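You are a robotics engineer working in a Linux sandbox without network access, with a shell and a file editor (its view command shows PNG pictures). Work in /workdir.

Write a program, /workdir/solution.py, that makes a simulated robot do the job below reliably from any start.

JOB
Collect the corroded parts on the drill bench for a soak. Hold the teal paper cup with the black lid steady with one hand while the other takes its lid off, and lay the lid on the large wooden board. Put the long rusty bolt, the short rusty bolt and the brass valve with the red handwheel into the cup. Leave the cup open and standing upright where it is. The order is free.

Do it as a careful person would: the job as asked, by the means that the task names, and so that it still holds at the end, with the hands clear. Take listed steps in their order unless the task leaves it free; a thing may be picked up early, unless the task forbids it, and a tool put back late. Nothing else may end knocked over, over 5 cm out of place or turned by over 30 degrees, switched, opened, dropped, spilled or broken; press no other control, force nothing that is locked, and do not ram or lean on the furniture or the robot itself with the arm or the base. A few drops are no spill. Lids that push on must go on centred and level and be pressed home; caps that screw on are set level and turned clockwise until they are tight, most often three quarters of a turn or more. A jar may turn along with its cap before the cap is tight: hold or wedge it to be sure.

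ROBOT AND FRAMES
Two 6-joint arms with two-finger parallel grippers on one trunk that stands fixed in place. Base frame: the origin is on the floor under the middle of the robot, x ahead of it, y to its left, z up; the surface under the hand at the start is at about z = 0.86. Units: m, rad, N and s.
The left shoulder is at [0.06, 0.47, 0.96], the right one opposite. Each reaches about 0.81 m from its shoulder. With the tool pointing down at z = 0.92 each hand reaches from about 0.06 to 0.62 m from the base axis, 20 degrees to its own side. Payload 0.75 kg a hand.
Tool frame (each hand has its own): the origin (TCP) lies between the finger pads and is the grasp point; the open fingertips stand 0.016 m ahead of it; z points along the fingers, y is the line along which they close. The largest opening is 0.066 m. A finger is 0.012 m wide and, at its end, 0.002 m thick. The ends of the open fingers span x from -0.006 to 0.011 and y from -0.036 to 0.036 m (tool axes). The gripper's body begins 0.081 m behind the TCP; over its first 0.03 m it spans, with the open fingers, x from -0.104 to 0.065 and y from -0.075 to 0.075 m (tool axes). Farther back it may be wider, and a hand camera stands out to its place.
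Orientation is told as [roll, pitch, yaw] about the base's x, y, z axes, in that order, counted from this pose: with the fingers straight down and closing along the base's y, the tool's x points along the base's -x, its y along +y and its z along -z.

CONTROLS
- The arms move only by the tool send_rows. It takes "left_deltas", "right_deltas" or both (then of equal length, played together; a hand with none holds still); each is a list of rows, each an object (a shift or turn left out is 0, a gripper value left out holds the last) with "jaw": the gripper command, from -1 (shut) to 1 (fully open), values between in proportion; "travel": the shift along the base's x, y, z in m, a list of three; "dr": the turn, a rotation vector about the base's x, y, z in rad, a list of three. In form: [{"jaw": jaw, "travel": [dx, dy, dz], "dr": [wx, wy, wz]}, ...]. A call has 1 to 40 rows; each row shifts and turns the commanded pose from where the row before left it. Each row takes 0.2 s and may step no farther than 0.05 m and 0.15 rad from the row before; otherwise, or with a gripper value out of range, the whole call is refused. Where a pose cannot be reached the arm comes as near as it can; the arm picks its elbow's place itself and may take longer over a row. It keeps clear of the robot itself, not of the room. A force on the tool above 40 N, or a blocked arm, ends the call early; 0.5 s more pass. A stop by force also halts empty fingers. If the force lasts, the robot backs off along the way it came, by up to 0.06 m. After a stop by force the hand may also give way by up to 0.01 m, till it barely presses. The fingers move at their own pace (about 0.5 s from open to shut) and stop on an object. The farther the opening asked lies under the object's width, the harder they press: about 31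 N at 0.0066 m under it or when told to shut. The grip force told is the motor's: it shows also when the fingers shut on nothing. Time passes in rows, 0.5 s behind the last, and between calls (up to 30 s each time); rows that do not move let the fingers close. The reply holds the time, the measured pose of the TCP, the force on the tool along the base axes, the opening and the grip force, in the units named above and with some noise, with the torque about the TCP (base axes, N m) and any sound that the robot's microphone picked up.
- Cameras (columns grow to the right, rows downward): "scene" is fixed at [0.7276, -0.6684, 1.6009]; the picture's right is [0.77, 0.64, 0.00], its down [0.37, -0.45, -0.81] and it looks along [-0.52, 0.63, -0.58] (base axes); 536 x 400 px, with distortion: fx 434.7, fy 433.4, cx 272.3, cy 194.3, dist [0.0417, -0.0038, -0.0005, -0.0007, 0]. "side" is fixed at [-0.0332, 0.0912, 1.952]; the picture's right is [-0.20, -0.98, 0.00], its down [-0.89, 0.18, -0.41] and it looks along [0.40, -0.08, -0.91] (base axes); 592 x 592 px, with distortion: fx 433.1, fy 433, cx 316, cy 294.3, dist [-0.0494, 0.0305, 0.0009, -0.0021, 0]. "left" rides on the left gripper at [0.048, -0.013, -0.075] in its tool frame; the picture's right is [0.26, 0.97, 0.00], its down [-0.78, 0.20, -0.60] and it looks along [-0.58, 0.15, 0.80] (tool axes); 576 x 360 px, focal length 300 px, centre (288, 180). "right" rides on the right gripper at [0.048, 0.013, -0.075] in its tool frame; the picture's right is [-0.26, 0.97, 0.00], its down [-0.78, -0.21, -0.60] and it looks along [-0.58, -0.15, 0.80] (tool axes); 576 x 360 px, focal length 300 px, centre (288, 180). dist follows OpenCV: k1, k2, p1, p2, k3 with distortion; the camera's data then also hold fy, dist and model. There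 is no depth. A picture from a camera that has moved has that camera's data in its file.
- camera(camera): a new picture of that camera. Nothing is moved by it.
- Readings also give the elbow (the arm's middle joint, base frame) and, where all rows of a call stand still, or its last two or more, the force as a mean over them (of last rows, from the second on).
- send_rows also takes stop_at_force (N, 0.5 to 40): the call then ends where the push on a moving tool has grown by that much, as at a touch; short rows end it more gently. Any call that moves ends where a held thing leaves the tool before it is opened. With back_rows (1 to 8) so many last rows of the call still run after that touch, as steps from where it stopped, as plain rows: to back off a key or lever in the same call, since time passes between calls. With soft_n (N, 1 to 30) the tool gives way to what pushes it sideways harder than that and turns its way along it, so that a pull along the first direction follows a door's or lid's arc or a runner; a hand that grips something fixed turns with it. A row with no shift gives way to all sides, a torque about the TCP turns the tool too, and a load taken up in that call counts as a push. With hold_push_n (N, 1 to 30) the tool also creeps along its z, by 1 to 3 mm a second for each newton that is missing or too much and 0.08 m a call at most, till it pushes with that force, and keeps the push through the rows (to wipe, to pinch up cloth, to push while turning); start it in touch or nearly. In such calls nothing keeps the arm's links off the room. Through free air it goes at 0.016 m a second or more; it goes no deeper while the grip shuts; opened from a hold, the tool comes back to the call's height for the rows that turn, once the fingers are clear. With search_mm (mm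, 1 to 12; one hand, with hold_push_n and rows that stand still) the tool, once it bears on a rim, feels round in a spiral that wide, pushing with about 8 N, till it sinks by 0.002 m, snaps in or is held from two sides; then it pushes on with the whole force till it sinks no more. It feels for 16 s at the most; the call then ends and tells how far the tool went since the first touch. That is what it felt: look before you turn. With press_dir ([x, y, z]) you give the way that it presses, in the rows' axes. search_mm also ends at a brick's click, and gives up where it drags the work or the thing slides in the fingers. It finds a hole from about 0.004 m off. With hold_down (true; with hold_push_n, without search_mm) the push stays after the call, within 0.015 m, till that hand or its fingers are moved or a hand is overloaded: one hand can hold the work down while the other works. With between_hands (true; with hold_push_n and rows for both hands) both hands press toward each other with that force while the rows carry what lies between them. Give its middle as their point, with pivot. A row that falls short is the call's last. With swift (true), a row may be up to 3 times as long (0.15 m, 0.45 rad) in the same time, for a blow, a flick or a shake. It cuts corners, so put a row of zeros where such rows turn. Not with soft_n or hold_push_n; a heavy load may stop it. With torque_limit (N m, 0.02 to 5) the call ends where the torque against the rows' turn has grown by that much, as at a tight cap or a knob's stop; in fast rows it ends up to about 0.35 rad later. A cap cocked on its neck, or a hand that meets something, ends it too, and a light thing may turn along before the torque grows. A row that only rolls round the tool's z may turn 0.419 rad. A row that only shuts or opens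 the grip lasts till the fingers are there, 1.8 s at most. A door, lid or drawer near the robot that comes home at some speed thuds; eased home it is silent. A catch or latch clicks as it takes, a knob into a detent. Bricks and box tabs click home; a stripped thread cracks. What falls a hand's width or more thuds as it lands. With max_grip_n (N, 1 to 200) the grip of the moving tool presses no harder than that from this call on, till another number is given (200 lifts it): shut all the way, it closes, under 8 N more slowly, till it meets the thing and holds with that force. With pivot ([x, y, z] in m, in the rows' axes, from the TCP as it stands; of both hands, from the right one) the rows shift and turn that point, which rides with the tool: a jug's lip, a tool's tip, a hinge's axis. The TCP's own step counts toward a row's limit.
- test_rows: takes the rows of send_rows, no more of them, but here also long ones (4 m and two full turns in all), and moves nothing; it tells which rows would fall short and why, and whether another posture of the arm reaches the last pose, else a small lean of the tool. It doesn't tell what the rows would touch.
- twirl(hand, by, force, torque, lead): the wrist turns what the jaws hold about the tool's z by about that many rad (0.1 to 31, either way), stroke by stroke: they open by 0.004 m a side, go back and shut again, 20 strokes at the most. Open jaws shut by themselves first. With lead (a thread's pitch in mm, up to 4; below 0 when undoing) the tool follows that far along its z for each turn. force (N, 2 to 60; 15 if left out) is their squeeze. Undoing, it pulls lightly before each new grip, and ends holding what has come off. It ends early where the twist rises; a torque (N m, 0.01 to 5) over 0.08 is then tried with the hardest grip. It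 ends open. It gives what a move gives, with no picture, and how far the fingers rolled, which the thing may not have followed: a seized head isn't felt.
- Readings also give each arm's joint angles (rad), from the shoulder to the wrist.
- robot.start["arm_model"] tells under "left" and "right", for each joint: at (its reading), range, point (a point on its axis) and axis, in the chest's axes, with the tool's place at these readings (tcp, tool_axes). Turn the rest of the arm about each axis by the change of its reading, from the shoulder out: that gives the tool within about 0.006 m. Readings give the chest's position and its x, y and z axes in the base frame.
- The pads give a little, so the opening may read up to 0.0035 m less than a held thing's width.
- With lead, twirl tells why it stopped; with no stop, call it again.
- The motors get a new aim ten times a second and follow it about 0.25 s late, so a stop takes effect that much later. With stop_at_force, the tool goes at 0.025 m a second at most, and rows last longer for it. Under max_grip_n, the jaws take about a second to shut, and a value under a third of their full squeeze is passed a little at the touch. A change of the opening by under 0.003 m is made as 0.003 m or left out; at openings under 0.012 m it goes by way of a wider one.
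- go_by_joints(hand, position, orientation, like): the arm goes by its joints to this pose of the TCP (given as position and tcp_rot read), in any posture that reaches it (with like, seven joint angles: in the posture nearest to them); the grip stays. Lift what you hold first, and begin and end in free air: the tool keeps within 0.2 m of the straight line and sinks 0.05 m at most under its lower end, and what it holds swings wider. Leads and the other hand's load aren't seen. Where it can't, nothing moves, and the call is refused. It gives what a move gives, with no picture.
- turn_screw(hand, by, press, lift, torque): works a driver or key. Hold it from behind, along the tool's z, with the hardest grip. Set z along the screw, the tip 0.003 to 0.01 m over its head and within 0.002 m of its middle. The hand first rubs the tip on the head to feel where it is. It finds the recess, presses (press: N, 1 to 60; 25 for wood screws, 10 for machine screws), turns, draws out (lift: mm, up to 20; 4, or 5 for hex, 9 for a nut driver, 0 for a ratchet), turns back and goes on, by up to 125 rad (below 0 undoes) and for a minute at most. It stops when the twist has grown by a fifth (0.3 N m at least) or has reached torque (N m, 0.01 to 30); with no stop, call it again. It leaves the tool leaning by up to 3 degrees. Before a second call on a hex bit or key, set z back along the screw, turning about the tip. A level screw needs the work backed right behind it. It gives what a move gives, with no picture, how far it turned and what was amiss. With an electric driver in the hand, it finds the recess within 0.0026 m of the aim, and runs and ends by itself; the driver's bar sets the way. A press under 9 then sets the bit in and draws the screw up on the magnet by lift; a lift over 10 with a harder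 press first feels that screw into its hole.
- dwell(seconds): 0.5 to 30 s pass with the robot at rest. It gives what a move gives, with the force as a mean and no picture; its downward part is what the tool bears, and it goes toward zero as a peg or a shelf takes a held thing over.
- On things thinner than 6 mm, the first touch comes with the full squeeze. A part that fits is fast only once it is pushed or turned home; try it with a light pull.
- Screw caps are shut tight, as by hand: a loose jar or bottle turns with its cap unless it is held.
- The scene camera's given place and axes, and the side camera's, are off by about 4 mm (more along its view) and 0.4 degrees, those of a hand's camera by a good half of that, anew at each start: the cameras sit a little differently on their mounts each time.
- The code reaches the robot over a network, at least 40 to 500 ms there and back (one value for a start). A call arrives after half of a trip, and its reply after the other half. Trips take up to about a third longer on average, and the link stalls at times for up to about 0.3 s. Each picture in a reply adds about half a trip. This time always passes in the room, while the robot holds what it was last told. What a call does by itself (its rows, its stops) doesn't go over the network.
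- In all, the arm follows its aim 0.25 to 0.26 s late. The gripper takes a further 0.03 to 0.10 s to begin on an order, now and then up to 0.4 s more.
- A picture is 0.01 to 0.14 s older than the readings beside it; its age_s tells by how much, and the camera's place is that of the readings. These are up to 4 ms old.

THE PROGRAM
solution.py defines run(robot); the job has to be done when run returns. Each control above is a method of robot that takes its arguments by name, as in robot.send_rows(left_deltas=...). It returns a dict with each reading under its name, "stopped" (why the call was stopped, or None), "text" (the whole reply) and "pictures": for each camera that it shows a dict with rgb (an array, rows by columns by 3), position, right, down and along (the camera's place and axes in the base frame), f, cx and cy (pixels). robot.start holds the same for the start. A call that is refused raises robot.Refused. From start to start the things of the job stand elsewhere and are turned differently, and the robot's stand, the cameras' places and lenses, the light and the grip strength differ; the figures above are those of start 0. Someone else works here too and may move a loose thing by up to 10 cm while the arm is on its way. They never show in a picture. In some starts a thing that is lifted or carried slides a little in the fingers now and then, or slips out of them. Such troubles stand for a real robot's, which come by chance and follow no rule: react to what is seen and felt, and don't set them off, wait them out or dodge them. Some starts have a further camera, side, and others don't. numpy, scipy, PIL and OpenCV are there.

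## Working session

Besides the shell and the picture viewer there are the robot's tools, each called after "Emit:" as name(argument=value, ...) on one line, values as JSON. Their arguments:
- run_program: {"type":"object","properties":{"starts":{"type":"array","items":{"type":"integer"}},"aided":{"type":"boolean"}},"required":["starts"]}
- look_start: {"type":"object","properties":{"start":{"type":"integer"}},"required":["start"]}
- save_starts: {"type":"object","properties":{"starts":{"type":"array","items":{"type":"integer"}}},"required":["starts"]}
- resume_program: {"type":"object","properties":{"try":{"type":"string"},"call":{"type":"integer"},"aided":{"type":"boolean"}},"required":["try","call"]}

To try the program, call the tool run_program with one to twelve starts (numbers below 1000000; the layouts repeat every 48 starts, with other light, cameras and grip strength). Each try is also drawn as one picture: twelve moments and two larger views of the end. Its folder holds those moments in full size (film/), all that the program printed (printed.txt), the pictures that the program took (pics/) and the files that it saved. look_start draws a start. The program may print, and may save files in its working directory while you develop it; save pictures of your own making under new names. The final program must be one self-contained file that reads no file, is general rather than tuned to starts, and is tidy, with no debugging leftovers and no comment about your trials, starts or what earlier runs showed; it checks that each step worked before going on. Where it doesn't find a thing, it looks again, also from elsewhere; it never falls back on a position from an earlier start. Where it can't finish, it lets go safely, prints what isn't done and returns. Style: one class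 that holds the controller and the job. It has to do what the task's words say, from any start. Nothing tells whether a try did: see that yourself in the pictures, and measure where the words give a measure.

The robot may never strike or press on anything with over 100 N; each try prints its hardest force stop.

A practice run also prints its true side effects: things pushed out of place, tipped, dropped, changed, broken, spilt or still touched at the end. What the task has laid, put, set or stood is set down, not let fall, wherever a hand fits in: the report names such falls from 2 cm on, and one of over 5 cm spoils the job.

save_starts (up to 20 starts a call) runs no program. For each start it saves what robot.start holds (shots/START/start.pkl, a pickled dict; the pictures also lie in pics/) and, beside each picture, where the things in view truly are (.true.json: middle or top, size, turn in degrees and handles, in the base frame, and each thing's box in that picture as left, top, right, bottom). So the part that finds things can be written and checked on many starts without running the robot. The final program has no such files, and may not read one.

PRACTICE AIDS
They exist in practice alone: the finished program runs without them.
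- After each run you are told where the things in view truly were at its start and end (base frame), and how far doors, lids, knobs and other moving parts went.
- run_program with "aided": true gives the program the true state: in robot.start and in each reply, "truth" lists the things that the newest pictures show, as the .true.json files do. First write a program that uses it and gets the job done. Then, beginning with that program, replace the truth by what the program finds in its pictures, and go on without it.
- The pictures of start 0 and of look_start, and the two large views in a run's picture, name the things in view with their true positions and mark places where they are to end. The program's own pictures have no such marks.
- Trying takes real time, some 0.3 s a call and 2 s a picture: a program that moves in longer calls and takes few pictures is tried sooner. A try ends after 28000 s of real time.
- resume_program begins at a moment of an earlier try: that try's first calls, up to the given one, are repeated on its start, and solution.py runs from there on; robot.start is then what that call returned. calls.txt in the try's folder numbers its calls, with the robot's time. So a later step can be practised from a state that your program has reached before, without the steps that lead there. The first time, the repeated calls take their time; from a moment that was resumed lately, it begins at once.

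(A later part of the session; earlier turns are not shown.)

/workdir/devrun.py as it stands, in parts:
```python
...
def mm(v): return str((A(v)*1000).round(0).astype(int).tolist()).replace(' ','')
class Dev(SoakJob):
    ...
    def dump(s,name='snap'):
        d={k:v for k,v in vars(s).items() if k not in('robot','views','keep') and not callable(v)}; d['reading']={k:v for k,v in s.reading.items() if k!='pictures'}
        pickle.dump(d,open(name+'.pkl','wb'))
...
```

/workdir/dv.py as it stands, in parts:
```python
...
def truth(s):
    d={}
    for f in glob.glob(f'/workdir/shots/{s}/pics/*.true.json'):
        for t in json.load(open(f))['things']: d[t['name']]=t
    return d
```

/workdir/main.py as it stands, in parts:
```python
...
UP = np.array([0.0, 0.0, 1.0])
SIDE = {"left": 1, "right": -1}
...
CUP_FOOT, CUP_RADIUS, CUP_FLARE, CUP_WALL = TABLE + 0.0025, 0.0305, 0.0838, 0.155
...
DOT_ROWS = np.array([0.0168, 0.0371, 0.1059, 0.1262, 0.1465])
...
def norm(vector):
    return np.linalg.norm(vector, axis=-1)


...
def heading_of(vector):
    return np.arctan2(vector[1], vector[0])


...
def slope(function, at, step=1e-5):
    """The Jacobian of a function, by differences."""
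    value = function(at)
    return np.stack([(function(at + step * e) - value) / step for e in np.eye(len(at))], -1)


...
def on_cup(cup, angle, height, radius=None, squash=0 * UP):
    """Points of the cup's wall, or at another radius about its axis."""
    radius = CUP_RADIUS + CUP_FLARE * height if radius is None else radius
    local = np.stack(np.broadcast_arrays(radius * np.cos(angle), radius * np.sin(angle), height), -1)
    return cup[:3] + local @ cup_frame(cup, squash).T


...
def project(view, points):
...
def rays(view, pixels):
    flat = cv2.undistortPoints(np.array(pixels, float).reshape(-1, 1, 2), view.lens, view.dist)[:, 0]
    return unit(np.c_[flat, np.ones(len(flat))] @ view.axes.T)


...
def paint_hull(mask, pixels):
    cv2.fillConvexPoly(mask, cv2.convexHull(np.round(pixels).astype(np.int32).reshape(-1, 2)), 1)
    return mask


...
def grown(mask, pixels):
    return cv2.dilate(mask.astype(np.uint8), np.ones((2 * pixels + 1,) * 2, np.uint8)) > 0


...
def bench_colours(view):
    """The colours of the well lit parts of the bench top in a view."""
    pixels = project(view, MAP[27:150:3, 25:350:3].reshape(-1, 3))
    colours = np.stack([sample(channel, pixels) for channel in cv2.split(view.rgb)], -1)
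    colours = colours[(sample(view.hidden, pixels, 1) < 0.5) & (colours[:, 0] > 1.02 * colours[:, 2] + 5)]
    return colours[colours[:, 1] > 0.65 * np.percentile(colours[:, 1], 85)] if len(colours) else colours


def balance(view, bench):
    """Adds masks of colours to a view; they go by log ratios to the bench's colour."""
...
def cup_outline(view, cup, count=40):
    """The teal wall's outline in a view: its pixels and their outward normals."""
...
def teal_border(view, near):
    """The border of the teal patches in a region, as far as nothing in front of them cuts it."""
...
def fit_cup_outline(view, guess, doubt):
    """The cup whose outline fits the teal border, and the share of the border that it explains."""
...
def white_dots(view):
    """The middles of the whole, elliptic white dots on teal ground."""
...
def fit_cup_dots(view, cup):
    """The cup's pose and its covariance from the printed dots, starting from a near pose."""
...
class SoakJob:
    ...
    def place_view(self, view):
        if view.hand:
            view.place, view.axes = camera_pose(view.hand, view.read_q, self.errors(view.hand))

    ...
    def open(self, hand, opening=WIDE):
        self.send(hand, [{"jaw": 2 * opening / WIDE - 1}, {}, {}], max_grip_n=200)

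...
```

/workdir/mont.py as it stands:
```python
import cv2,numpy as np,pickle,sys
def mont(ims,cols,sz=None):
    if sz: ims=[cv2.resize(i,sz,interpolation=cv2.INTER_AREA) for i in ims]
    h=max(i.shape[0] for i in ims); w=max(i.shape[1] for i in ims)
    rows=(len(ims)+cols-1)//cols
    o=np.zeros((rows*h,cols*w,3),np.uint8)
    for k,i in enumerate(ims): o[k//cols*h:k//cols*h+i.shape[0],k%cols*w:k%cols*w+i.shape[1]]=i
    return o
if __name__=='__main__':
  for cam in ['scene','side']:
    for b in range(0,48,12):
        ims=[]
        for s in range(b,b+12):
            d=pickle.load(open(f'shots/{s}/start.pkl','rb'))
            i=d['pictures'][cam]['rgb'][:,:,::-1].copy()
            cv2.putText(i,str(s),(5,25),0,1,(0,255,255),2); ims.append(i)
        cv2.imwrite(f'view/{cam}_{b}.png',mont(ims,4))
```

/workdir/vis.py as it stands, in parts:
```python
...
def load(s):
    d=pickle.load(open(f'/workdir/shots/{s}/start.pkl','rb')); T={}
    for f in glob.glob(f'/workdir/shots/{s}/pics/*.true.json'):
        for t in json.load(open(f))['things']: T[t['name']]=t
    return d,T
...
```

```bash
cd /workdir && sed -n 215,430p src/d_controller.py; cat kin.py lv.py t26.py
```

```text
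    def begin(self, hand, plans):
        """Brings the arm to the first pose of the best plan that it can get to."""
        return next((plan for plan in plans if self.swing(hand, plan.first)), None)

    # ---------------------------------------------------------------------------------- moving

    def call(self, control, **arguments):
        reply = getattr(self.robot, control)(**arguments)
        self.reading = {**self.reading, **reply}
        for sound in re.findall(r"heard:.*", reply["text"]):
            for word in re.findall(r"pop|snap", sound):
                self.lid_loose = word == "pop"
        return reply

    def lead(self, hand, lead, before, q):
        """The motors' lead on the joints that takes up their play for the step to q."""
        down, up = joint_play(hand, q)
        return np.where(q - before > 4e-4, np.maximum(lead, up), np.where(q - before < -4e-4, np.minimum(lead, down), lead))

    def swing(self, hand, goal):
        """Goes to a posture through free air; tells whether it got there."""
        way = self.route(hand, goal)
        if way is None:
            return False
        for stop in way:
            start = self.joints(hand)
            legs = 1 + int(norm((stop - start) * JOINT_SWEEP) / 0.3)
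            for q in np.linspace(start, stop, legs + 1)[1:]:
                down, up = joint_play(hand, q)
                aim = q - self.errors(hand)[:6] + self.lead(hand, (down + up) / 2, self.joints(hand), q)
                place, axes, _ = forward(hand, aim)
                try:
                    reply = self.call("go_by_joints", hand=hand, position=place.tolist(),
                                      orientation=Rotation.from_matrix(axes @ TOOL_DOWN).as_euler("xyz").tolist(),
                                      like=np.insert(aim * joint_signs(hand), 2, 0).tolist())
                except self.robot.Refused:
                    return False
                self.aim[hand] = self.read_joints(hand) if reply["stopped"] else aim
                if reply["stopped"]:
                    return False
        return np.abs(self.joints(hand) - goal).max() < 0.15

    def rest(self, hand):
        return np.abs(self.joints(hand) - REST).max() < 0.15 or self.swing(hand, REST)

    def follow(self, hand, path, **options):
        """Moves along a joint path by rows; tells whether it ran to its end."""
        before, offsets = self.joints(hand), self.errors(hand)[:6]
        down, up = joint_play(hand, before)
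        aim, rows = self.aim[hand], []
        lead = np.clip(aim + offsets - before, 1.5 * down - 0.02, 1.5 * up + 0.02)
        for q in path:
            lead = self.lead(hand, lead, before, q)
            (start, start_axes, _), (place, axes, _) = forward(hand, aim), forward(hand, q - offsets + lead)
            twist = turn_between(start_axes, axes)
            count = 1 + int(max(norm(place - start) / 0.045, norm(twist) / 0.14))
            rows += count * [{"travel": ((place - start) / count).tolist(), "dr": (twist / count).tolist()}]
            before, aim = q, q - offsets + lead
        self.aim[hand] = aim
        return self.send(hand, rows + [{}], **options)

    def send(self, hand, rows, **options):
        for first in range(0, len(rows), 40):
            if self.call("send_rows", **{f"{hand}_deltas": rows[first:first + 40]}, **options)["stopped"]:
                self.aim[hand] = self.read_joints(hand)
                return False
        return True

    def glide(self, hand, place, axes=None, step=0.02, within=None):
        """Goes on a straight line to a pose, correcting till it is 'within' that of its place."""
        axes = self.pose(hand)[1] if axes is None else axes
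        for _ in range(4):
            path = straight(hand, self.joints(hand), place, axes, step)
            if path is None or not self.follow(hand, path):
                return False
            if within is None or norm(self.pose(hand)[0] - place) < within:
                break
        return True

    def shift(self, hand, by, step=0.02):
        return self.glide(hand, self.pose(hand)[0] + by, step=step)

    def open(self, hand, opening=WIDE):
        self.send(hand, [{"jaw": 2 * opening / WIDE - 1}, {}, {}], max_grip_n=200)

    def close(self, hand, force=200):
        """Shuts the fingers with at most this force and tells the opening."""
        self.send(hand, [{"jaw": -1}] + 4 * [{}], max_grip_n=force)
        for _ in range(6):
            before = self.opening(hand)
            self.send(hand, [{}])
            if abs(self.opening(hand) - before) < 0.0004:
                break
        return self.opening(hand)

    # ----------------------------------------------------------------------------- calibration

    def find_cup(self, views):
        """Sets the cup roughly from any view that shows it."""
        fits = [fit_cup_outline(view, guess, [0.04, 0.04, 0.002, 0.005, 0.005]) + (view,)
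                for view in views for guess in cup_guesses(view)]
        fits = [(share + 0.3 * (view is views[0]), cup) for cup, share, view in fits if share > 0.15]
        if fits:
            self.state[CUP_STATE] = [*max(fits, key=lambda fit: fit[0])[1][:2], CUP_FOOT, 0, 0]
            self.doubt_cup()
        return bool(fits)

    def calibrate(self, hand, count):
        """Looks at the cup from the postures that tell most about the arm's joint offsets."""
        def worth(q):
            def expected(state):
                place, axes = camera_pose(hand, q - self.errors(hand)[:6], state[ARM_STATE[hand]])
                cup = state[CUP_STATE]
                return np.r_[(cup[:3] - place) @ axes / 0.001, cup_axes(cup)[:, 2] @ axes / 0.003]
            jacobian = slope(expected, self.state)
            gain = np.linalg.slogdet(np.eye(6) + jacobian @ self.doubt @ jacobian.T)[1]
            return gain - 2.5 * norm((q - self.joints(hand)) * JOINT_SWEEP)

        sightings, been = 0, []
        for _ in range(2 * count + 2):
            options = self.viewpoints(hand, self.cup[:3] + 0.085 * UP, (-0.7, -0.35, 0, 0.35, 0.7),
                                      (0.25, 0.5, 0.75), (-1.5, -0.75, 0, 0.75, 1.5), 0.24)
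            options = [q for q in options if all(norm(q - p) > 0.7 for p in been)]
            for q in sorted(options, key=worth, reverse=True)[:8]:
                if self.swing(hand, q):
                    break
            been.append(self.joints(hand))
            sightings += self.sight_cup(self.look(hand))
            if sightings == count:
                return True
        return False

    def calibrate_camera(self, hand):
        """Learns how the camera sits on its mount from where it sees the open fingers."""
        shifts = np.array([finger_edge_shifts(view) for view in self.views
                           if view.hand == hand and view.opening > WIDE - 0.001])
        for column, row in zip(shifts.T, finger_edge_slopes(hand)):
            seen = column[np.isfinite(column)]
            if len(seen) and np.sum(np.abs(seen - np.median(seen)) < 0.5) >= 2:
                self.learn(lambda state: row[None] @ state[ARM_STATE[hand]][6:], np.median(seen), np.eye(1), gate=16)

    # ------------------------------------------------------------------------ finding the things

    def past_cup(self, view):
        """A copy of a view, placed by the newest estimate, in which the cup counts as hidden."""
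        view = SimpleNamespace(**{**vars(view), "hidden": view.hidden.copy()})
        self.place_view(view)
        outline = on_cup(self.cup, np.arange(12)[:, None] * np.pi / 6, np.array([0, self.cup_height]),
                         np.array([CUP_RADIUS, LID_RADIUS]) + 0.008)
        paint_hull(view.hidden, project(view, outline))
        return view

    def find_drill(self):
        evidence = sum(drill_evidence(self.past_cup(view)) for view in self.views if view.hand != "right")
        places = DRILL_PLACES[evidence > evidence.max() - 0.001]
        self.drill = np.r_[places.min(0), places.max(0)]

    def notice(self, view):
        """Brings the wood's map and the parts' places up to date with a view."""
        view = self.past_cup(view)
        evidence = wood_evidence(view) * (1 if view.hand else 0.6)
        self.wood_votes = np.where(evidence != 0, 0.5 * self.wood_votes + evidence, self.wood_votes)
        wood = opened(closed(self.wood_votes > 0, 0.012), 0.044)
        self.wood = np.minimum(distances(wood), 1) - np.minimum(distances(~wood), 1)
        for name, part in list(self.parts.items()) if view.hand else ():
            fit = fit_part(view, [part])
            if part.near and fit.found > 0.3 and fit.missed < 0.3 * fit.found:
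                self.parts[name] = fit
            elif part.near and fit.missed > max(0.25, fit.found):
                del self.parts[name]
        names = [name for name in self.wanted if name not in self.parts or view.hand and not self.parts[name].near]
        self.parts.update(find_parts(view, names, self.wood))

    def look_at(self, place, distance=0.32):
        """A view of a place on the bench by a free hand, from where it hasn't been looked at before."""
        target, options = np.r_[place[:2], TABLE], []
        for hand in ("right",) if self.cup_held else SIDE:
            for q in self.viewpoints(hand, target, (-0.6, 0, 0.6), (0.9, 1.15, 1.4), (-2.4, -1.5, 0, 1.5, 2.4), distance):
                eye = camera_pose(hand, q - self.errors(hand)[:6], self.errors(hand))[0]
                behind_cup = gap_to_cup(np.c_[np.linspace(eye, target, 12), np.full(12, 0.04)], self.cup, CUP_RIM) < 0
                stale = any(norm(view.place - eye) < 0.05 for view in self.views[-8:])
                options.append((norm((q - self.joints(hand)) * JOINT_SWEEP) + norm((eye - target)[:2]) * 2
                                + behind_cup + stale + 0.4 * (hand == "left"), hand, q))
        for _, hand, q in sorted(options, key=lambda option: option[0])[:6]:
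            if self.swing(hand, q):
                view = self.look(hand)
                self.notice(view)
                if hand == "left":
                    self.rest("left")
                return view
        return None

    def survey(self, names, near=None):
        """Looks about till these parts have been seen from close by; tells whether they all were."""
        for camera in self.cameras:
            self.notice(self.look(camera))
        spots = ([] if near is None else [near]) + 2 * SEARCH_SPOTS
        while spots and not all(name in self.parts and self.parts[name].near for name in names):
            rough = [part for part in self.parts.values() if part.name in names and not part.near]
            self.look_at(rough[0].place if rough else spots.pop(0))
            if rough and self.parts[rough[0].name] is rough[0]:
                spots.insert(0, self.parts.pop(rough[0].name).place)
        return all(name in self.parts for name in names)

    def find_board(self):
        """Looks at the widest piece of wood; tells whether that is wide enough for the lid."""
        for spot in [None] + SEARCH_SPOTS:
            if spot is not None:
                self.look_at(spot)
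            if self.wood.max() > 0.045:
                self.look_at(MAP[self.wood > self.wood.max() - 0.01].mean(0), 0.36)
            if self.wood.max() > 0.06:
                return True
        return False
"""offline: planning only, on an ideal kinematic robot with the true places"""
from devrun import *
import vis,lib
from t16 import tdrill
from dv import NAMES
class Fake:
    class Refused(Exception): pass
class Kin(SoakJob):
    def __init__(s,n):
        s.d,s.T=vis.load(n); r=Fake(); r.start=s.d; s.q={h:lib.q6(h,s.d[h+'_joint angles']) for h in SIDE}; s.op={h:WIDE for h in SIDE}
        s.log=[]; s.dist=0; s.moves=0; s.next=None
        super().__init__(r); s.q0=dict(s.q)
    def read_joints(s,h): return s.q[h]
    def opening(s,h): return s.op[h]
    def swing(s,h,goal):
        w=s.route(h,goal)
        if w is None: s.log.append('noroute-'+h[0]); return False
        for q in w: s.dist+=norm((q-s.q[h])*JOINT_SWEEP); s.q[h]=q; s.moves+=1
        return True
    def follow(s,h,path,**k): s.q[h]=path[-1]; return True
    def glide(s,h,*a,**k):
        ok=super().glide(h,*a,**k)
        if not ok: s.log.append('GLIDEFAIL-'+h[0])
        return ok
    def open(s,h,o=WIDE):
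        s.op[h]=o
        if h=='right' and o<.04: s.lid_loose=True
    def close(s,h,f=200): s.op[h]=.06 if (h=='left' and f<100) else .0155 if f==10 else .02; return s.op[h]
    def look(s,c,picture=None):
        if picture is not None: return super().look(c,picture)
        v=SimpleNamespace(hand=c if c in SIDE else None,place=camera_pose(c,s.q[c],np.zeros(12))[0] if c in SIDE else np.zeros(3),fake=1); return v
    def sight_cup(s,v): s.state[CUP_STATE]=[*(s.cup[:2] if s.cup_home is not None else s.T['paper coffee cup']['centre'][:2]),CUP_FOOT,0,0]; s.doubt*=.3; return True
    def calibrate_camera(s,h): pass
    def find_drill(s):
        super().find_drill(); t=tdrill(s.T)
        if t is not None and s.moves: s.drill=np.r_[t-.01,0,t+.01,0]
    def notice(s,v):
        if not s.parts and s.wood.max()<0 and s.wanted:
            for u in s.views[:2]:
                w,s.wanted=s.wanted,[]; super().notice(u); s.wanted=w
            for n,t in NAMES.items(): s.parts[n]=SimpleNamespace(name=n,place=A(s.T[t]['centre'][:2]),heading=np.radians(s.T[t]['yaw']+180),roll=0,support=TABLE,near=False)
        if v.hand:
            for n,p in list(s.parts.items()):
                if norm(p.place-v.place[:2])<.3: s.parts[n]=SimpleNamespace(**{**vars(p),'near':True})
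    def lid_on_board(s): return True
    def look_for_strays(s): pass
def wrap(n):
    f=getattr(SoakJob,n)
    def g(s,*a,**k):
        t0=time.time(); c=s.cup; r=f(s,*a,**k); ok=r is not None and r is not False
        if n=='pick' and ok: s.log.append(f'{a[1][0]}:{a[0][0]}{r.tilt:.1f}{"L" if r.lean else ""}{"E" if r.end and a[1]!="valve" else ""}{"R" if r.roll else ""}')
        elif n in('hold_cup','take_lid') and ok: s.log.append(n[0]+f"{np.degrees(heading_of(s.pose('left' if n[0]=='h' else 'right')[1][:,2])):.0f}")
        elif n=='move_cup': s.log.append(f'move{ok}{(s.cup-c)[:2].round(2)}')
        elif not ok and n!='release_cup': s.log.append('FAIL-'+n)
        elif n=='release_cup': s.log.append('rel')
        if time.time()-t0>8: s.log.append(f'slow-{n}{time.time()-t0:.0f}')
        return r
    setattr(Kin,n,g)
for n in 'calibrate survey find_board hold_cup move_cup take_lid lay_lid pick put_in_cup release_cup look_at rest'.split(): wrap(n)
if __name__=='__main__':
    for n in map(int,sys.argv[1:]):
        j=Kin(n); t0=time.time(); j.work(); print(n,f't{time.time()-t0:.0f} d{j.dist:.1f} w{j.wood.max():.3f}',j.wanted,' '.join(j.log),flush=True)
"""lv.py RUN cam [cols] [scale] [indices]: montage of a run's pictures"""
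import sys,glob,cv2,numpy as np,os
from mont import mont
run=sorted(glob.glob(f'runs/{sys.argv[1]}*'))[-1]
cams=sys.argv[2].split(',')
cols=int(sys.argv[3]) if len(sys.argv)>3 else 3
sc=float(sys.argv[4]) if len(sys.argv)>4 else 1
fs=[f for f in sorted(glob.glob(run+'/pics/*.png')) if any(f.endswith(c+'.png') for c in cams)]
if len(sys.argv)>5: fs=eval('fs'+sys.argv[5])
ims=[]
for f in fs:
    i=cv2.imread(f); i=(255*(i/255.)**float(os.environ.get('G',0.8))).astype(np.uint8)
    i=cv2.resize(i,None,fx=sc,fy=sc,interpolation=cv2.INTER_AREA if sc<1 else cv2.INTER_CUBIC)
    cv2.putText(i,os.path.basename(f)[:-4],(5,18),0,.6,(0,255,255),2); ims.append(i)
cv2.imwrite('view/c.png',mont(ims,cols))
exec(open('/workdir/t24.py').read().split('ims=[]')[0])
for run,snap,ns in (('030_start3','026_start3/snap53',(57,61,63)),('026_start3','026_start3/snap53',(57,61,63,65,70,74,77,90)),('029_start0','026_start0/snap59',(63,)),('026_start0','026_start0/snap59',(63,83,100,117)),('027_start0','026_start0/snap59',(63,)),('028_start3','026_start3/snap53',(59,))):
    for n in ns:
        v,j=get(run,n,snap); v.squash=.08*unit(j.pose('left')[1][:,1]*[1,1,0]); c=j.cup; j.doubt_cup(.003,.02)
        t=time.time(); ok=SoakJob.sight_cup(j,v); print(run,n,ok,getattr(v,'cup_moved',0),round(getattr(v,'flattened',0),2),mm(j.cup[:3]-c[:3]),np.degrees(j.cup[3:]).round(1),v.truth['cup']['tilt'],round(time.time()-t,1))
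```

```bash
cd /workdir && cat t23.py t24.py; cut -c1-170 runs/035_start1/log.txt | head -70; python3 lv.py 035_start1 left 3 0.7 '[4:13]' 
```

```text
from devrun import *
from mont import mont
import os; os.chdir('/tmp')
run,snap=sys.argv[1:3]
vs=pickle.load(open(f'/workdir/runs/{run}/views.pkl','rb')); cols=pickle.load(open(f'/workdir/runs/{run}/colours.pkl','rb'))
ims=[]
for d in vs:
    if d['camera']!='right' or d['n']<int(sys.argv[3]): continue
    j=Dev.__new__(Dev); vars(j).update(pickle.load(open(f'/workdir/runs/{snap}.pkl','rb')))
    v=SimpleNamespace(**d); v.rgb=v.rgb.astype(np.float32); j.place_view(v)
    b=bench_colours(v); bench=np.median(cols['right'],0)
    balance(v,bench*(np.median(b[:,1])/bench[1] if len(b)>100 else 1))
    cup=j.cup
    rough,share=fit_cup_outline(v,cup,[.03,.03,.03,.08,.08])
    dots=white_dots(v)
    fit=rough is not None and fit_cup_dots(v,rough)
    fit2=fit_cup_dots(v,cup)
    print(v.n,np.degrees(v.read_q).round(0),'cup',cup,'rough',rough,len(dots),'\n  fit',fit and (fit[0],np.sqrt(np.diag(fit[1]))),'direct',fit2 and fit2[0])
    im=v.rgb.astype(np.uint8).copy()
    for p in dots: cv2.circle(im,tuple(int(x) for x in p),2,(255,0,0),-1)
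    for p in cup_outline(v,cup)[0]: cv2.circle(im,tuple(int(x) for x in p),1,(255,255,0),-1)
    ims.append(im[...,::-1])
cv2.imwrite('/workdir/view/c.png',mont(ims[:9],3))
from devrun import *
from mont import mont
import os; os.chdir('/tmp')
def get(run,n,snap):
    vs=pickle.load(open(f'/workdir/runs/{run}/views.pkl','rb')); cols=pickle.load(open(f'/workdir/runs/{run}/colours.pkl','rb'))
    d=[d for d in vs if d['n']==n][0]
    j=Dev.__new__(Dev); vars(j).update(pickle.load(open(f'/workdir/runs/{snap}.pkl','rb')))
    v=SimpleNamespace(**d); v.rgb=v.rgb.astype(np.float32); j.place_view(v)
    b=bench_colours(v); bench=np.median(cols[v.camera],0)
    balance(v,bench*(np.median(b[:,1])/bench[1] if len(b)>100 else 1)); return v,j
ims=[]
for run,n in (('026_start3',32),('030_start3',63)):
    v,j=get(run,n,'026_start3/snap53')
    im=cv2.resize(v.rgb.astype(np.uint8)[60:260,150:430],None,fx=3,fy=3,interpolation=cv2.INTER_CUBIC)
    for p in cup_outline(v,j.cup)[0]: cv2.circle(im,tuple(int(x) for x in (p-[150,60]+.5)*3),1,(255,255,0),-1)
    ims.append(im[...,::-1])
    cup=j.cup; dots=white_dots(v)
    eye, along = (view:=v).place - cup[:3], rays(v, dots)
    radius = CUP_RADIUS + CUP_FLARE * eye[2]
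    a = norm(along[:, :2]) ** 2 - (CUP_FLARE * along[:, 2]) ** 2
    b = along[:, :2] @ eye[:2] - CUP_FLARE * along[:, 2] * radius
    c = eye[:2] @ eye[:2] - radius ** 2
    hits = eye + along * ((-b - np.sqrt(np.maximum(b * b - a * c, 0))) / a)[:, None]
    print(sorted((round(h[2]*1000,1),round(np.degrees(heading_of(h)))) for h in hits))
cv2.imwrite('/workdir/view/c.png',mont(ims,2))
  3     5   sight left True False 1.0 [289,196,941] [-0. -0.] cup[295,209,941]y81t0
  9    13   sight left True False 1.0 [294,203,941] [-0. -0.] cup[295,209,941]y81t0
 14    22   sight left True False 1.0 [294,202,941] [-0. -0.] cup[295,209,941]y81t0
 18    28   sight left True False 1.0 [294,201,941] [-0. -0.] cup[295,209,941]y81t0
 18    28  <calibrate(left,4) True from 0 
 21    35  <rest(left) True from 18 
 25    39   sight right True False 1.0 [295,201,941] [-0. -0.] cup[295,209,941]y81t0
 29    46   sight right True False 1.0 [302,207,941] [-0. -0.] cup[295,209,941]y81t0
 33    51   sight right True False 1.0 [303,208,941] [-0.  -0.1] cup[295,209,941]y81t0
 35    54   sight right True False 1.0 [303,208,941] [-0.  -0.1] cup[295,209,941]y81t0
 35    54  <calibrate(right,4) True from 21 
 35    54  cal left [ 1.78 -0.48 -0.22 -4.52 -1.11 -2.47] [-2.4  0.5  6. ] sd [0.24 0.13 0.11 0.06 0.06 0.2 ] [0.3 0.3 0.5]
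 35    54  cal right [ 0.05 -0.13  0.26 -0.28 -2.18 -1.55] [ 0.3  1.8 -1.7] sd [0.1  0.15 0.19 0.09 0.07 0.26] [0.5 0.6 0.9]
 36    54   notice scene w0.076 l:[15,-4]3d f0.90m0.08b0.09c0.85 s:[15,-5]-1d f0.93m0.05b0.14c0.91
 37    54   notice side w0.076 v:[-3,-2]1d f0.76m0.10b0.11c0.65
 40    62    notice right w0.076 l:[9,0]0d f0.88m0.06b0.03c0.95 s:[6,-2]2d f0.89m0.10b0.03c0.87
 40    62   <look_at([355,89]) view from 37 
 44    66    notice right w0.076 v:[6,-1]2d f0.76m0.10b0.09c0.74
 44    66   <look_at([273,-216]) view from 40 
 44    66  <survey(['long bolt', 'short bolt', 'valve']) True from 35 
 48    71    notice right w0.076
 48    71   <look_at([617,147,860],0.36) view from 44 
 48    71  <find_board() True from 44 cup[295,209,941]y81t0 lid[295,209,1032]y81t0
 48    71 <prepare() True from 0 cup[295,209,941]y81t0 lid[295,209,1032]y81t0
 48    71 drill [550,720,0,550,720,0] [0.54, 0.705, 1.041]
 55    80  sight left False  0 [303,208,941] [-0.  -0.1] cup[295,209,941]y81t0
 59    83   sight left True False 1.0 [303,208,941] [-0. -0.] cup[295,209,941]y81t0
 59    83  <calibrate(left,1) True from 57 
 62    86  sight left False  0 [303,208,941] [-0. -0.] cup[295,209,941]y81t0
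 66    90   sight left True False 1.0 [303,208,941] [-0. -0.] cup[295,209,941]y81t0
 66    90  <calibrate(left,1) True from 64 
 69    93  sight left False  0 [303,208,941] [-0. -0.] cup[295,209,941]y81t0
 73    96   sight left True False 1.0 [303,207,941] [-0. -0.] cup[295,209,941]y81t0
 73    96  <calibrate(left,1) True from 71 
 76    99  sight left False  0 [303,207,941] [-0. -0.] cup[295,209,941]y81t0
 80   102   sight left True False 1.0 [304,208,941] [-0.  0.] cup[295,209,941]y81t0
 80   102  <calibrate(left,1) True from 78 
 83   106  sight left True False 1.0 [304,209,941] [-0. -0.] cup[295,209,941]y81t0
 85   110  sight left False  0 [304,209,941] [-0. -0.] cup[295,209,941]y81t0
 90   114   sight left True False 1.0 [303,208,941] [-0. -0.] cup[295,209,941]y81t0
 90   114  <calibrate(left,1) True from 87 
 93   118  sight left True False 1.0 [303,208,941] [-0. -0.] cup[295,209,941]y81t0
 95   121  sight left False  0 [303,208,941] [-0. -0.] cup[295,209,941]y81t0
100   126   sight left True False 1.0 [303,208,941] [-0. -0.] cup[295,209,941]y81t0
100   126  <calibrate(left,1) True from 97 
100   126 <hold_cup() False from 48 cup[295,209,941]y81t0 lid[295,209,1032]y81t0
104   133  <rest(right) True from 100 
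104   133  <release_cup() None from 104 cup[295,209,941]y81t0 lid[295,209,1032]y81t0
109   139  <rest(left) True from 104 
109   139 <leave_cup() False from 100 cup[295,209,941]y81t0 lid[295,209,1032]y81t0
109   139 END ['long bolt', 'short bolt', 'valve'] cpu27 cup[295,209,941]y81t0 lid[295,209,1032]y81t0 long bolt[340,93,868]y-160t3 short bolt[398,-100,868]y41t4 valve[276
```

```bash
cd /workdir && cat > t27.py <<'E'
"""t27.py RUN SNAP n...: why did a cup sighting fail"""
from devrun import *
from mont import mont
import os; os.chdir('/tmp')
run,snap=sys.argv[1:3]
vs=pickle.load(open(f'/workdir/runs/{run}/views.pkl','rb')); cols=pickle.load(open(f'/workdir/runs/{run}/colours.pkl','rb'))
ims=[]
for d in vs:
    if d['n'] not in map(int,sys.argv[3:]): continue
    j=Dev.__new__(Dev); vars(j).update(pickle.load(open(f'/workdir/runs/{snap}.pkl','rb')))
    v=SimpleNamespace(**d); v.rgb=v.rgb.astype(np.float32); j.place_view(v)
    b=bench_colours(v); bench=np.median(cols[v.camera],0)
    balance(v,bench*(np.median(b[:,1])/bench[1] if len(b)>100 else 1))
    cup=j.cup
    rough,share=fit_cup_outline(v,cup,[.03,.03,.03,.08,.08])
    dots=white_dots(v)
    fit=rough is not None and fit_cup_dots(v,rough)
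    fit2=fit_cup_dots(v,cup)
    print(v.n,np.degrees(v.read_q).round(0),'cup',cup,'rough',rough,share,len(dots),'\n  fit',fit and (fit[0],np.sqrt(np.diag(fit[1]))),'direct',fit2 and fit2[0])
    im=v.rgb.astype(np.uint8).copy()
    for p in dots: cv2.circle(im,tuple(int(x) for x in p),2,(255,0,0),-1)
    for p in cup_outline(v,cup)[0]: cv2.circle(im,tuple(int(x) for x in p),1,(255,255,0),-1)
    ims.append(im[...,::-1]); ims.append(np.dstack([v.teal*255,v.teal*255,v.hidden*255]).astype(np.uint8))
cv2.imwrite('/workdir/view/c.png',mont(ims[:12],2))
E
python3 t27.py 035_start1 035_start1/prep 55 83 85
```

```text
55 [-100.  -13.  155.   84.   64. -134.] cup [ 0.3027  0.2077  0.8626 -0.0003 -0.001 ] rough [ 0.3051  0.2075  0.8627 -0.0445  0.0148] 0.9227799227799228 19 
  fit None direct None
83 [-100.  -13.  155.   84.   64. -134.] cup [ 0.3027  0.2077  0.8626 -0.0003 -0.001 ] rough [ 0.3054  0.2077  0.8626 -0.0485  0.0164] 0.9246031746031746 18 
  fit (array([ 0.3044,  0.2087,  0.8634, -0.0055,  0.0045]), array([0.0004, 0.0002, 0.0001, 0.0045, 0.0012])) direct [ 0.3042  0.2084  0.8634 -0.0059  0.004 ]
85 [ -90.    2.  156.  102.   58. -152.] cup [ 0.3027  0.2077  0.8626 -0.0003 -0.001 ] rough [ 0.3009  0.2089  0.8647 -0.0215  0.0068] 0.9629629629629629 11 
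  fit None direct None
```

View /workdir/view/c.png

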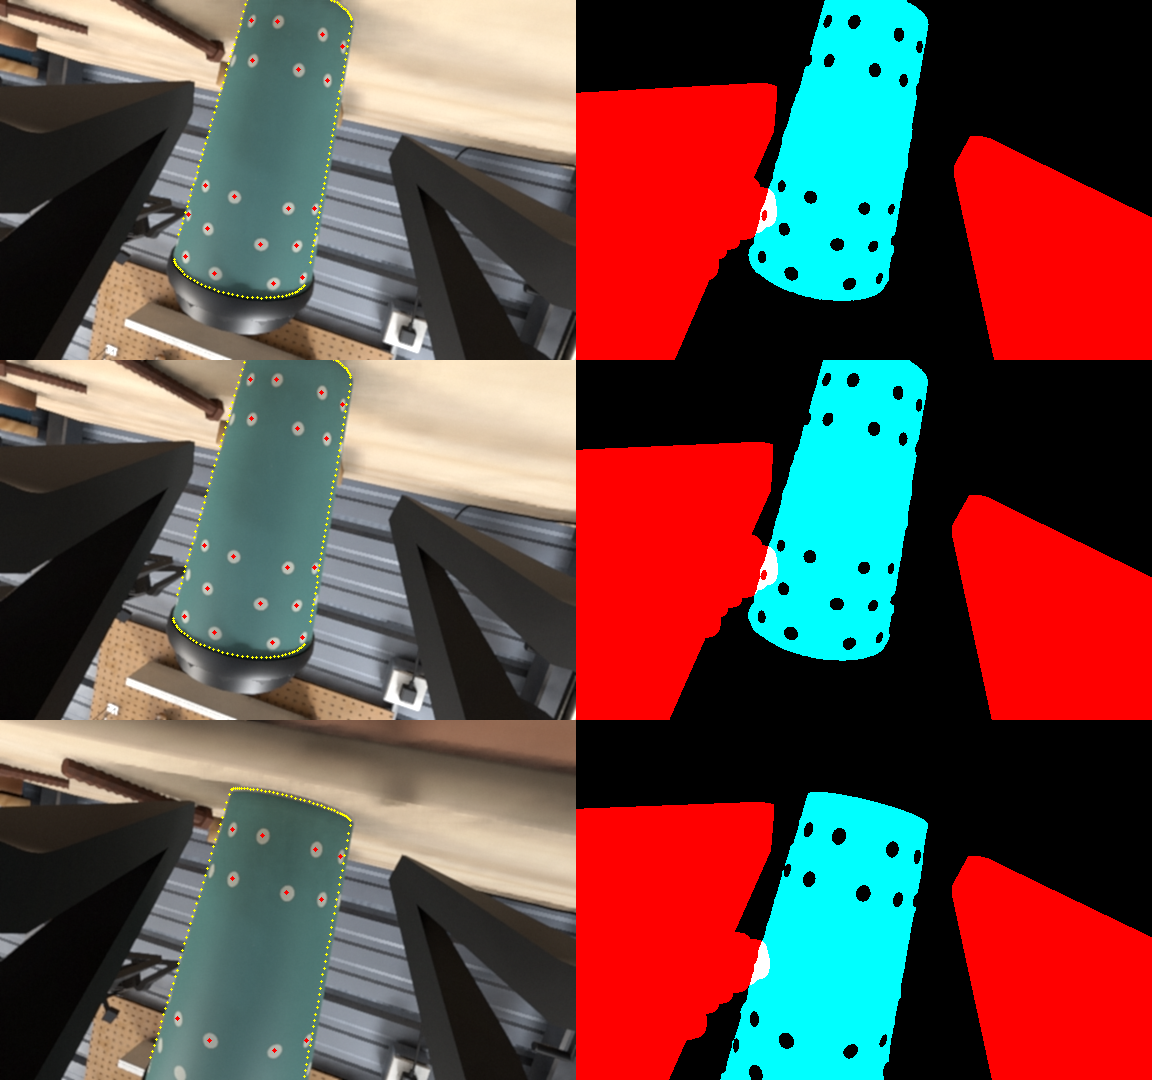

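```bash
cd /workdir && cat > t28.py <<'E'
from devrun import *
import os; os.chdir('/tmp')
run,snap=sys.argv[1:3]
vs=pickle.load(open(f'/workdir/runs/{run}/views.pkl','rb')); cols=pickle.load(open(f'/workdir/runs/{run}/colours.pkl','rb'))
for d in vs:
    if d['camera'] not in SIDE or d['n']>int(sys.argv[3]): continue
    j=Dev.__new__(Dev); vars(j).update(pickle.load(open(f'/workdir/runs/{snap}.pkl','rb')))
    v=SimpleNamespace(**d); v.rgb=v.rgb.astype(np.float32); j.place_view(v)
    b=bench_colours(v); bench=np.median(cols[v.camera],0)
    balance(v,bench*(np.median(b[:,1])/bench[1] if len(b)>100 else 1))
    cup=j.cup; dots=white_dots(v)
    if len(dots)<5: continue
    eye, along = v.place - cup[:3], rays(v, dots)
    radius = CUP_RADIUS + CUP_FLARE * eye[2]
    a = norm(along[:, :2]) ** 2 - (CUP_FLARE * along[:, 2]) ** 2
    b = along[:, :2] @ eye[:2] - CUP_FLARE * along[:, 2] * radius
    c = eye[:2] @ eye[:2] - radius ** 2
    hits = eye + along * ((-b - np.sqrt(np.maximum(b * b - a * c, 0))) / a)[:, None]
    row=np.abs(hits[:,2:]-DOT_ROWS).argmin(1); yaw=v.truth['cup']['yaw']
    print(v.n,v.camera,'eye',round((np.degrees(heading_of(eye))-yaw)%360),' | '.join(str(sorted(round((np.degrees(heading_of(h))-yaw)%360) for h in hits[row==r])) for r in range(5)))
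E
python3 t28.py 035_start1 035_start1/prep 86; python3 t28.py 026_start0 026_start0/prep 58;  python3 t28.py 026_start3 026_start3/prep 52
```

```text
3 left eye 98 [59, 102, 132] | [75, 117] | [59, 103, 133] | [42, 75, 118, 149] | [60, 103, 133]
9 left eye 17 [4, 33, 63, 333] | [18, 48, 348] | [3, 33, 63, 333] | [18, 48, 349] | [3, 33, 63, 333]
14 left eye 13 [3, 34] | [19, 49, 348] | [4, 34, 64, 333] | [19, 49, 349] | [4, 34, 64, 333]
18 left eye 51 [33, 63] | [18, 48, 79] | [33, 63] | [18, 48, 79] | [33, 64]
25 right eye 188 [159, 189, 220] | [144, 174, 204] | [159, 189, 220] | [144, 174, 204, 235] | [127, 159, 190, 220]
29 right eye 125 [101, 131, 160] | [72, 116, 145, 175] | [101, 131, 161] | [72, 116, 146, 176] | [101, 131, 161]
33 right eye 208 [159, 189, 219] | [174, 204, 234] | [158, 189, 219, 250] | [174, 204, 234] | [158, 189, 219, 250]
35 right eye 183 [160, 190, 221] | [145, 175, 205] | [130, 160, 190, 220] | [145, 175, 205, 237] | [130, 160, 190, 221]
55 left eye 85 [29, 60, 102, 132] | [45, 75, 117] | [28, 60, 102, 132] | [45, 75, 117, 147] | [28, 60, 102, 132]
59 left eye 96 [60, 102, 132] | [44, 75, 117, 147] | [60, 102, 132] | [44, 75, 117, 147] | [60, 103, 132]
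62 left eye 85 [27, 60, 102, 131] | [44, 75, 116] | [27, 60, 102, 131] | [44, 75, 116, 145] | [27, 60, 102, 131]
66 left eye 96 [60, 102, 132] | [43, 75, 117, 147] | [59, 102, 132] | [43, 75, 117, 147] | [59, 102, 132]
69 left eye 85 [28, 60, 102, 131] | [45, 75, 117] | [28, 60, 102, 132] | [45, 75, 117] | [28, 60, 102, 132]
73 left eye 94 [60, 103, 133] | [44, 75, 117, 148] | [60, 102, 132] | [44, 75, 117, 147] | [22, 60, 102, 132]
76 left eye 85 [28, 60, 102, 131] | [45, 75, 116] | [28, 60, 102, 131] | [45, 75, 117] | [28, 60, 102, 132]
80 left eye 76 [30, 61, 102] | [45, 76, 117] | [29, 60, 103, 132] | [12, 45, 76, 117] | [30, 61, 103, 133]
83 left eye 85 [28, 60, 102, 131] | [45, 75, 116] | [27, 60, 102, 131] | [44, 75, 116] | [27, 60, 102, 131]
85 left eye 86 [27, 60, 102, 131] | [44, 75, 116] | [27, 60, 102, 131] | [] | []
3 left eye 218 [188, 218, 248] | [172, 203, 233] | [188, 218, 248] | [173, 203, 233, 264] | [188, 218, 248]
7 left eye 296 [245, 276, 305, 335] | [260, 290, 320, 351] | [245, 276, 306, 335] | [260, 290, 320, 352] | [245, 306, 336]
12 left eye 212 [188, 248] | [173, 203, 233] | [188, 218, 248] | [173, 203, 233, 264] | [188, 218, 248]
16 left eye 251 [217, 248, 278] | [232, 262, 293] | [217, 247, 278] | [201, 232, 262, 293] | [217, 247, 277]
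24 right eye 20 [3, 33, 64, 334] | [18, 48, 348] | [3, 33, 64, 332] | [18, 48, 348] | [3, 33, 63, 332]
29 right eye 339 [4, 304, 333] | [19, 288, 319, 349] | [3, 303, 333] | [19, 287, 318, 349] | [3, 303, 333]
33 right eye 317 [304, 334] | [289, 320, 350] | [274, 305, 335] | [289, 320, 350] | [274, 305, 335]
35 right eye 314 [5, 274, 305, 334] | [258, 289, 319, 350] | [5, 274, 305, 334] | [258, 290, 320, 350] | [5, 275, 305, 335]
40 right eye 18 [3, 33] | [18, 49, 348] | [3, 33, 64, 332] | [18, 48, 348] | [2, 33, 63, 332]
53 left eye 249 [217, 247, 277] | [202, 232, 262, 292] | [218, 247, 277, 309] | [202, 232, 262, 293] | [218, 247, 277, 309]
55 left eye 249 [217, 247, 277, 308] | [202, 232, 262, 292] | [217, 247, 277, 309] | [202] | []
5 left eye 44 [32] | [17, 47] | [1, 31, 62] | [16, 47, 77] | [31, 62]
10 left eye 106 [58, 101, 131, 163] | [74, 116, 146] | [59, 101, 131, 162] | [41, 74, 116, 146] | [59, 101, 131]
14 left eye 24 [2, 62] | [17, 47, 346] | [1, 32, 62] | [17, 47, 78, 346] | [2, 32, 62]
16 left eye 49 [31, 61] | [16, 46, 76] | [0, 31, 61, 104] | [16, 46, 76] | [0, 31, 61, 104]
23 right eye 223 [189, 219, 249] | [173, 204, 234] | [189, 219, 249] | [174, 204, 234, 264] | [189, 219, 249]
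28 right eye 141 [100, 131, 161, 191] | [116, 146, 176] | [100, 131, 161, 192] | [116, 146, 176] | [100, 131, 161, 192]
32 right eye 224 [189] | [204, 233] | [189, 219, 248] | [173, 203, 233, 264] | [189, 218, 248]
34 right eye 200 [160, 190, 220] | [175, 205, 235] | [160, 190, 220] | [144, 175, 205, 235] | [160, 190, 220, 251]
41 right eye 250 [220, 249, 279] | [205, 234, 263, 294] | [] | [] | []
47 left eye 67 [31, 61, 103] | [15, 46, 76, 119] | [31, 61, 103] | [15, 46, 76, 119] | [31, 61, 103]
49 left eye 68 [31, 61, 104] | [16, 46, 76, 120] | [31, 61, 103] | [] | []
```

```bash
cd /workdir && ls runs | tail -30 | tr '\n' ' '; cat > t29.py <<'E'
from devrun import *
import os; os.chdir('/tmp')
data=[]
for run in sorted(glob.glob('/workdir/runs/0[23]*')):
    if not os.path.exists(run+'/prep.pkl') or not os.path.exists(run+'/colours.pkl'): continue
    vs=pickle.load(open(f'{run}/views.pkl','rb')); cols=pickle.load(open(f'{run}/colours.pkl','rb'))
    st=pickle.load(open(f'{run}/prep.pkl','rb'))
    for d in vs:
        if d['camera'] not in SIDE or d['n']>st['n'] and '035' not in run or 'truth' not in d or 'cup' not in d['truth']: continue
        j=Dev.__new__(Dev); vars(j).update(st)
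        v=SimpleNamespace(**d); v.rgb=v.rgb.astype(np.float32); j.place_view(v); v.squash=0*UP
        b=bench_colours(v); bench=np.median(cols[v.camera],0)
        balance(v,bench*(np.median(b[:,1])/bench[1] if len(b)>100 else 1))
        cup=j.cup; dots=white_dots(v)
        if len(dots)<10: continue
        eye, along = v.place - cup[:3], rays(v, dots)
        radius = CUP_RADIUS + CUP_FLARE * eye[2]
        a = norm(along[:, :2]) ** 2 - (CUP_FLARE * along[:, 2]) ** 2
        b = along[:, :2] @ eye[:2] - CUP_FLARE * along[:, 2] * radius
        c = eye[:2] @ eye[:2] - radius ** 2
        hits = eye + along * ((-b - np.sqrt(np.maximum(b * b - a * c, 0))) / a)[:, None]
        row=np.abs(hits[:,2:]-DOT_ROWS).argmin(1); yaw=v.truth['cup']['yaw']
        ang=(np.degrees(heading_of(hits.T))-yaw-102.4-14.5*(row%2)+20)%360-20
        k=np.round(ang/29); ok=(np.abs(ang-29*k)<7)&(np.abs(hits[:,2]-DOT_ROWS[row])<.004)&(k>=0)&(k<12)
        if ok.sum()<10: continue
        data.append(SimpleNamespace(run=run[-12:],n=v.n,view=SimpleNamespace(place=v.place,axes=v.axes,lens=v.lens,dist=v.dist),cup=cup,dots=dots[ok],k=k[ok],row=row[ok],yaw=np.radians(yaw+102.4),border=teal_border(v,grown(paint_hull(np.zeros_like(v.hidden), cup_outline(v, cup)[0]), 15)),hand=v.hand,read_q=v.read_q))
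pickle.dump(data,open('/workdir/dots.pkl','wb')); print(len(data),sorted({d.run for d in data}))
E
python3 t29.py
cat > t30.py <<'E'
from devrun import *
data=pickle.load(open('/workdir/dots.pkl','rb'))[::2]
def res(d,x,g):
    rows=np.array([DOT_ROWS[0],*g[3:6],DOT_ROWS[4]]); h=rows[d.row]
    return (project(d.view,on_cup(x[:5],x[5]+np.radians(g[2]*d.k+g[6]*(d.row%2)),h,g[0]+g[1]*h))-d.dots).ravel()
def solve(g,free):
    xs=[np.r_[d.cup,d.yaw] for d in data]
    for it in range(6):
        H=np.zeros((len(free),)*2); b=np.zeros(len(free)); tot=[]
        for i,d in enumerate(data):
            f=least_squares(lambda x:res(d,x,g),xs[i],x_scale=[1e-3]*3+[1e-2]*3,loss='cauchy',f_scale=.4); xs[i]=f.x
            r=res(d,f.x,g); w=1/np.sqrt(1+(r/.4)**2); Jx=slope(lambda x:res(d,x,g),f.x)*w[:,None]; Jg=slope(lambda gg:res(d,f.x,gg),g,1e-6)[:,free]*w[:,None]
            P=np.eye(len(r))-Jx@np.linalg.pinv(Jx); H+=Jg.T@P@Jg; b+=Jg.T@P@(r*w); tot+=list(np.abs(r))
        g=g.copy(); g[free]-=np.linalg.solve(H,b)
    print(np.round(g,5).tolist(),'med',np.median(tot),'p90',np.percentile(tot,90))
g0=np.array([CUP_RADIUS,CUP_FLARE,29,*DOT_ROWS[1:4],14.5])
solve(g0,[0,1,2,3,4,5,6]); solve(g0,[0,1,3,4,5])
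E
python3 t30.py
```

```text
013_start18 013_start19 014_start16 014_start19 014_start2 015_start19 015_start2 016_start2 017_start2 018_start2 019_start2 020_start2 021_start2 022_start2 023_start2 024_start2 025_start0 025_start3 026_start0 026_start3 027_start0 028_start3 029_start0 030_start3 031_start0 032_start3 033_start0 034_start3 035_start1 035_start17 43 ['/035_start17', 's/026_start0', 's/026_start3', 's/035_start1']
[0.03145, 0.0864, 29.02477, 0.03709, 0.10585, 0.12623, 14.51449] med 0.03624227260261392 p90 0.10013095187937891
[0.03139, 0.08614, 29.0, 0.03711, 0.10587, 0.12625, 14.5] med 0.042454114340941373 p90 0.11888281742855325
```

```bash
cd /workdir && python3 -c "
import json
for t in json.load(open('shots/0/pics/000_scene.true.json')) if isinstance(json.load(open('shots/0/pics/000_scene.true.json')),list) else json.load(open('shots/0/pics/000_scene.true.json'))['things']:
    if 'cup' in t['name']: print(t)
" 2>&1 | cut -c1-400
cat >> t30.py <<'E'
g=np.array([0.03145, 0.0864, 29.02477, 0.03709, 0.10585, 0.12623, 14.51449])
import devrun
for d in data[::2]:
    x=least_squares(lambda x:res(d,x,g),np.r_[d.cup,d.yaw],x_scale=[1e-3]*3+[1e-2]*3,loss='cauchy',f_scale=.4).x
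    d.view.squash=0*UP; out=[]
    for r0,fl in ((.0305,.0838),(.03145,.0864)):
        devrun.CUP_RADIUS,devrun.CUP_FLARE=r0,fl
        px,nm=cup_outline(d.view,x[:5]); ne=cKDTree(px).query(d.border)[1]; miss=((d.border-px[ne])*nm[ne]).sum(1); side=ne//40
        out.append([round(float(np.median(miss[side==s])),1) if (side==s).sum()>5 else None for s in range(4)])
    print(d.run,d.n,out,mm(x[:3]-d.cup[:3]),round(norm(x[:3]+.08*UP-d.view.place),3))
E
sed -i 's/^solve(g0.*//' t30.py; python3 t30.py
```

```text
{'name': 'paper coffee cup', 'centre': [0.369, 0.18, 0.941], 'size': [0.09, 0.088, 0.162], 'yaw': -114.0, 'tilt': 0, 'foot_top_z': [0.86, 1.022], 'box': [361, 177, 400, 232]}
{'name': 'cup lid', 'centre': [0.369, 0.18, 1.032], 'size': [0.092, 0.092, 0.016], 'yaw': -114.0, 'tilt': 0, 'foot_top_z': [1.024, 1.04], 'box': [363, 158, 403, 185]}
s/026_start0 3 [[-0.8, -0.5, -0.0, -3.6], [-2.2, -1.4, -1.4, -2.3]] [0,-1,0] 0.264
s/026_start0 24 [[0.2, -0.3, -0.8, -2.4], [-1.2, -1.2, -2.1, -1.3]] [1,1,0] 0.257
s/026_start0 40 [[-0.3, -0.3, -1.3, -4.3], [-1.6, -1.0, -2.6, -2.8]] [1,1,0] 0.341
s/026_start3 16 [[-0.9, 0.3, 0.4, -1.7], [-2.4, -0.6, -1.2, -1.1]] [0,-1,0] 0.247
s/026_start3 34 [[0.0, -0.0, -0.7, -1.6], [-1.5, -1.1, -2.3, -0.9]] [1,1,-1] 0.245
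s/035_start1 18 [[-1.2, -0.5, 0.1, -3.8], [-2.6, -1.5, -1.5, -1.9]] [0,0,0] 0.242
s/035_start1 35 [[0.6, 0.0, -0.8, -1.6], [-0.9, -1.0, -2.5, -1.0]] [0,1,0] 0.245
s/035_start1 66 [[0.1, -0.1, 0.2, 0.3], [-1.3, -1.0, -1.2, 0.1]] [2,0,-1] 0.25
s/035_start1 80 [[0.0, -0.1, 0.2, 0.8], [-1.4, -0.9, -1.1, 0.4]] [2,0,0] 0.25
s/035_start1 93 [[1.7, 0.5, 1.6, 2.5], [-0.2, -0.7, -0.5, 0.8]] [2,0,1] 0.189
/035_start17 7 [[1.7, -0.2, 0.6, -4.5], [0.2, -1.2, -1.1, -2.7]] [1,0,0] 0.245
```

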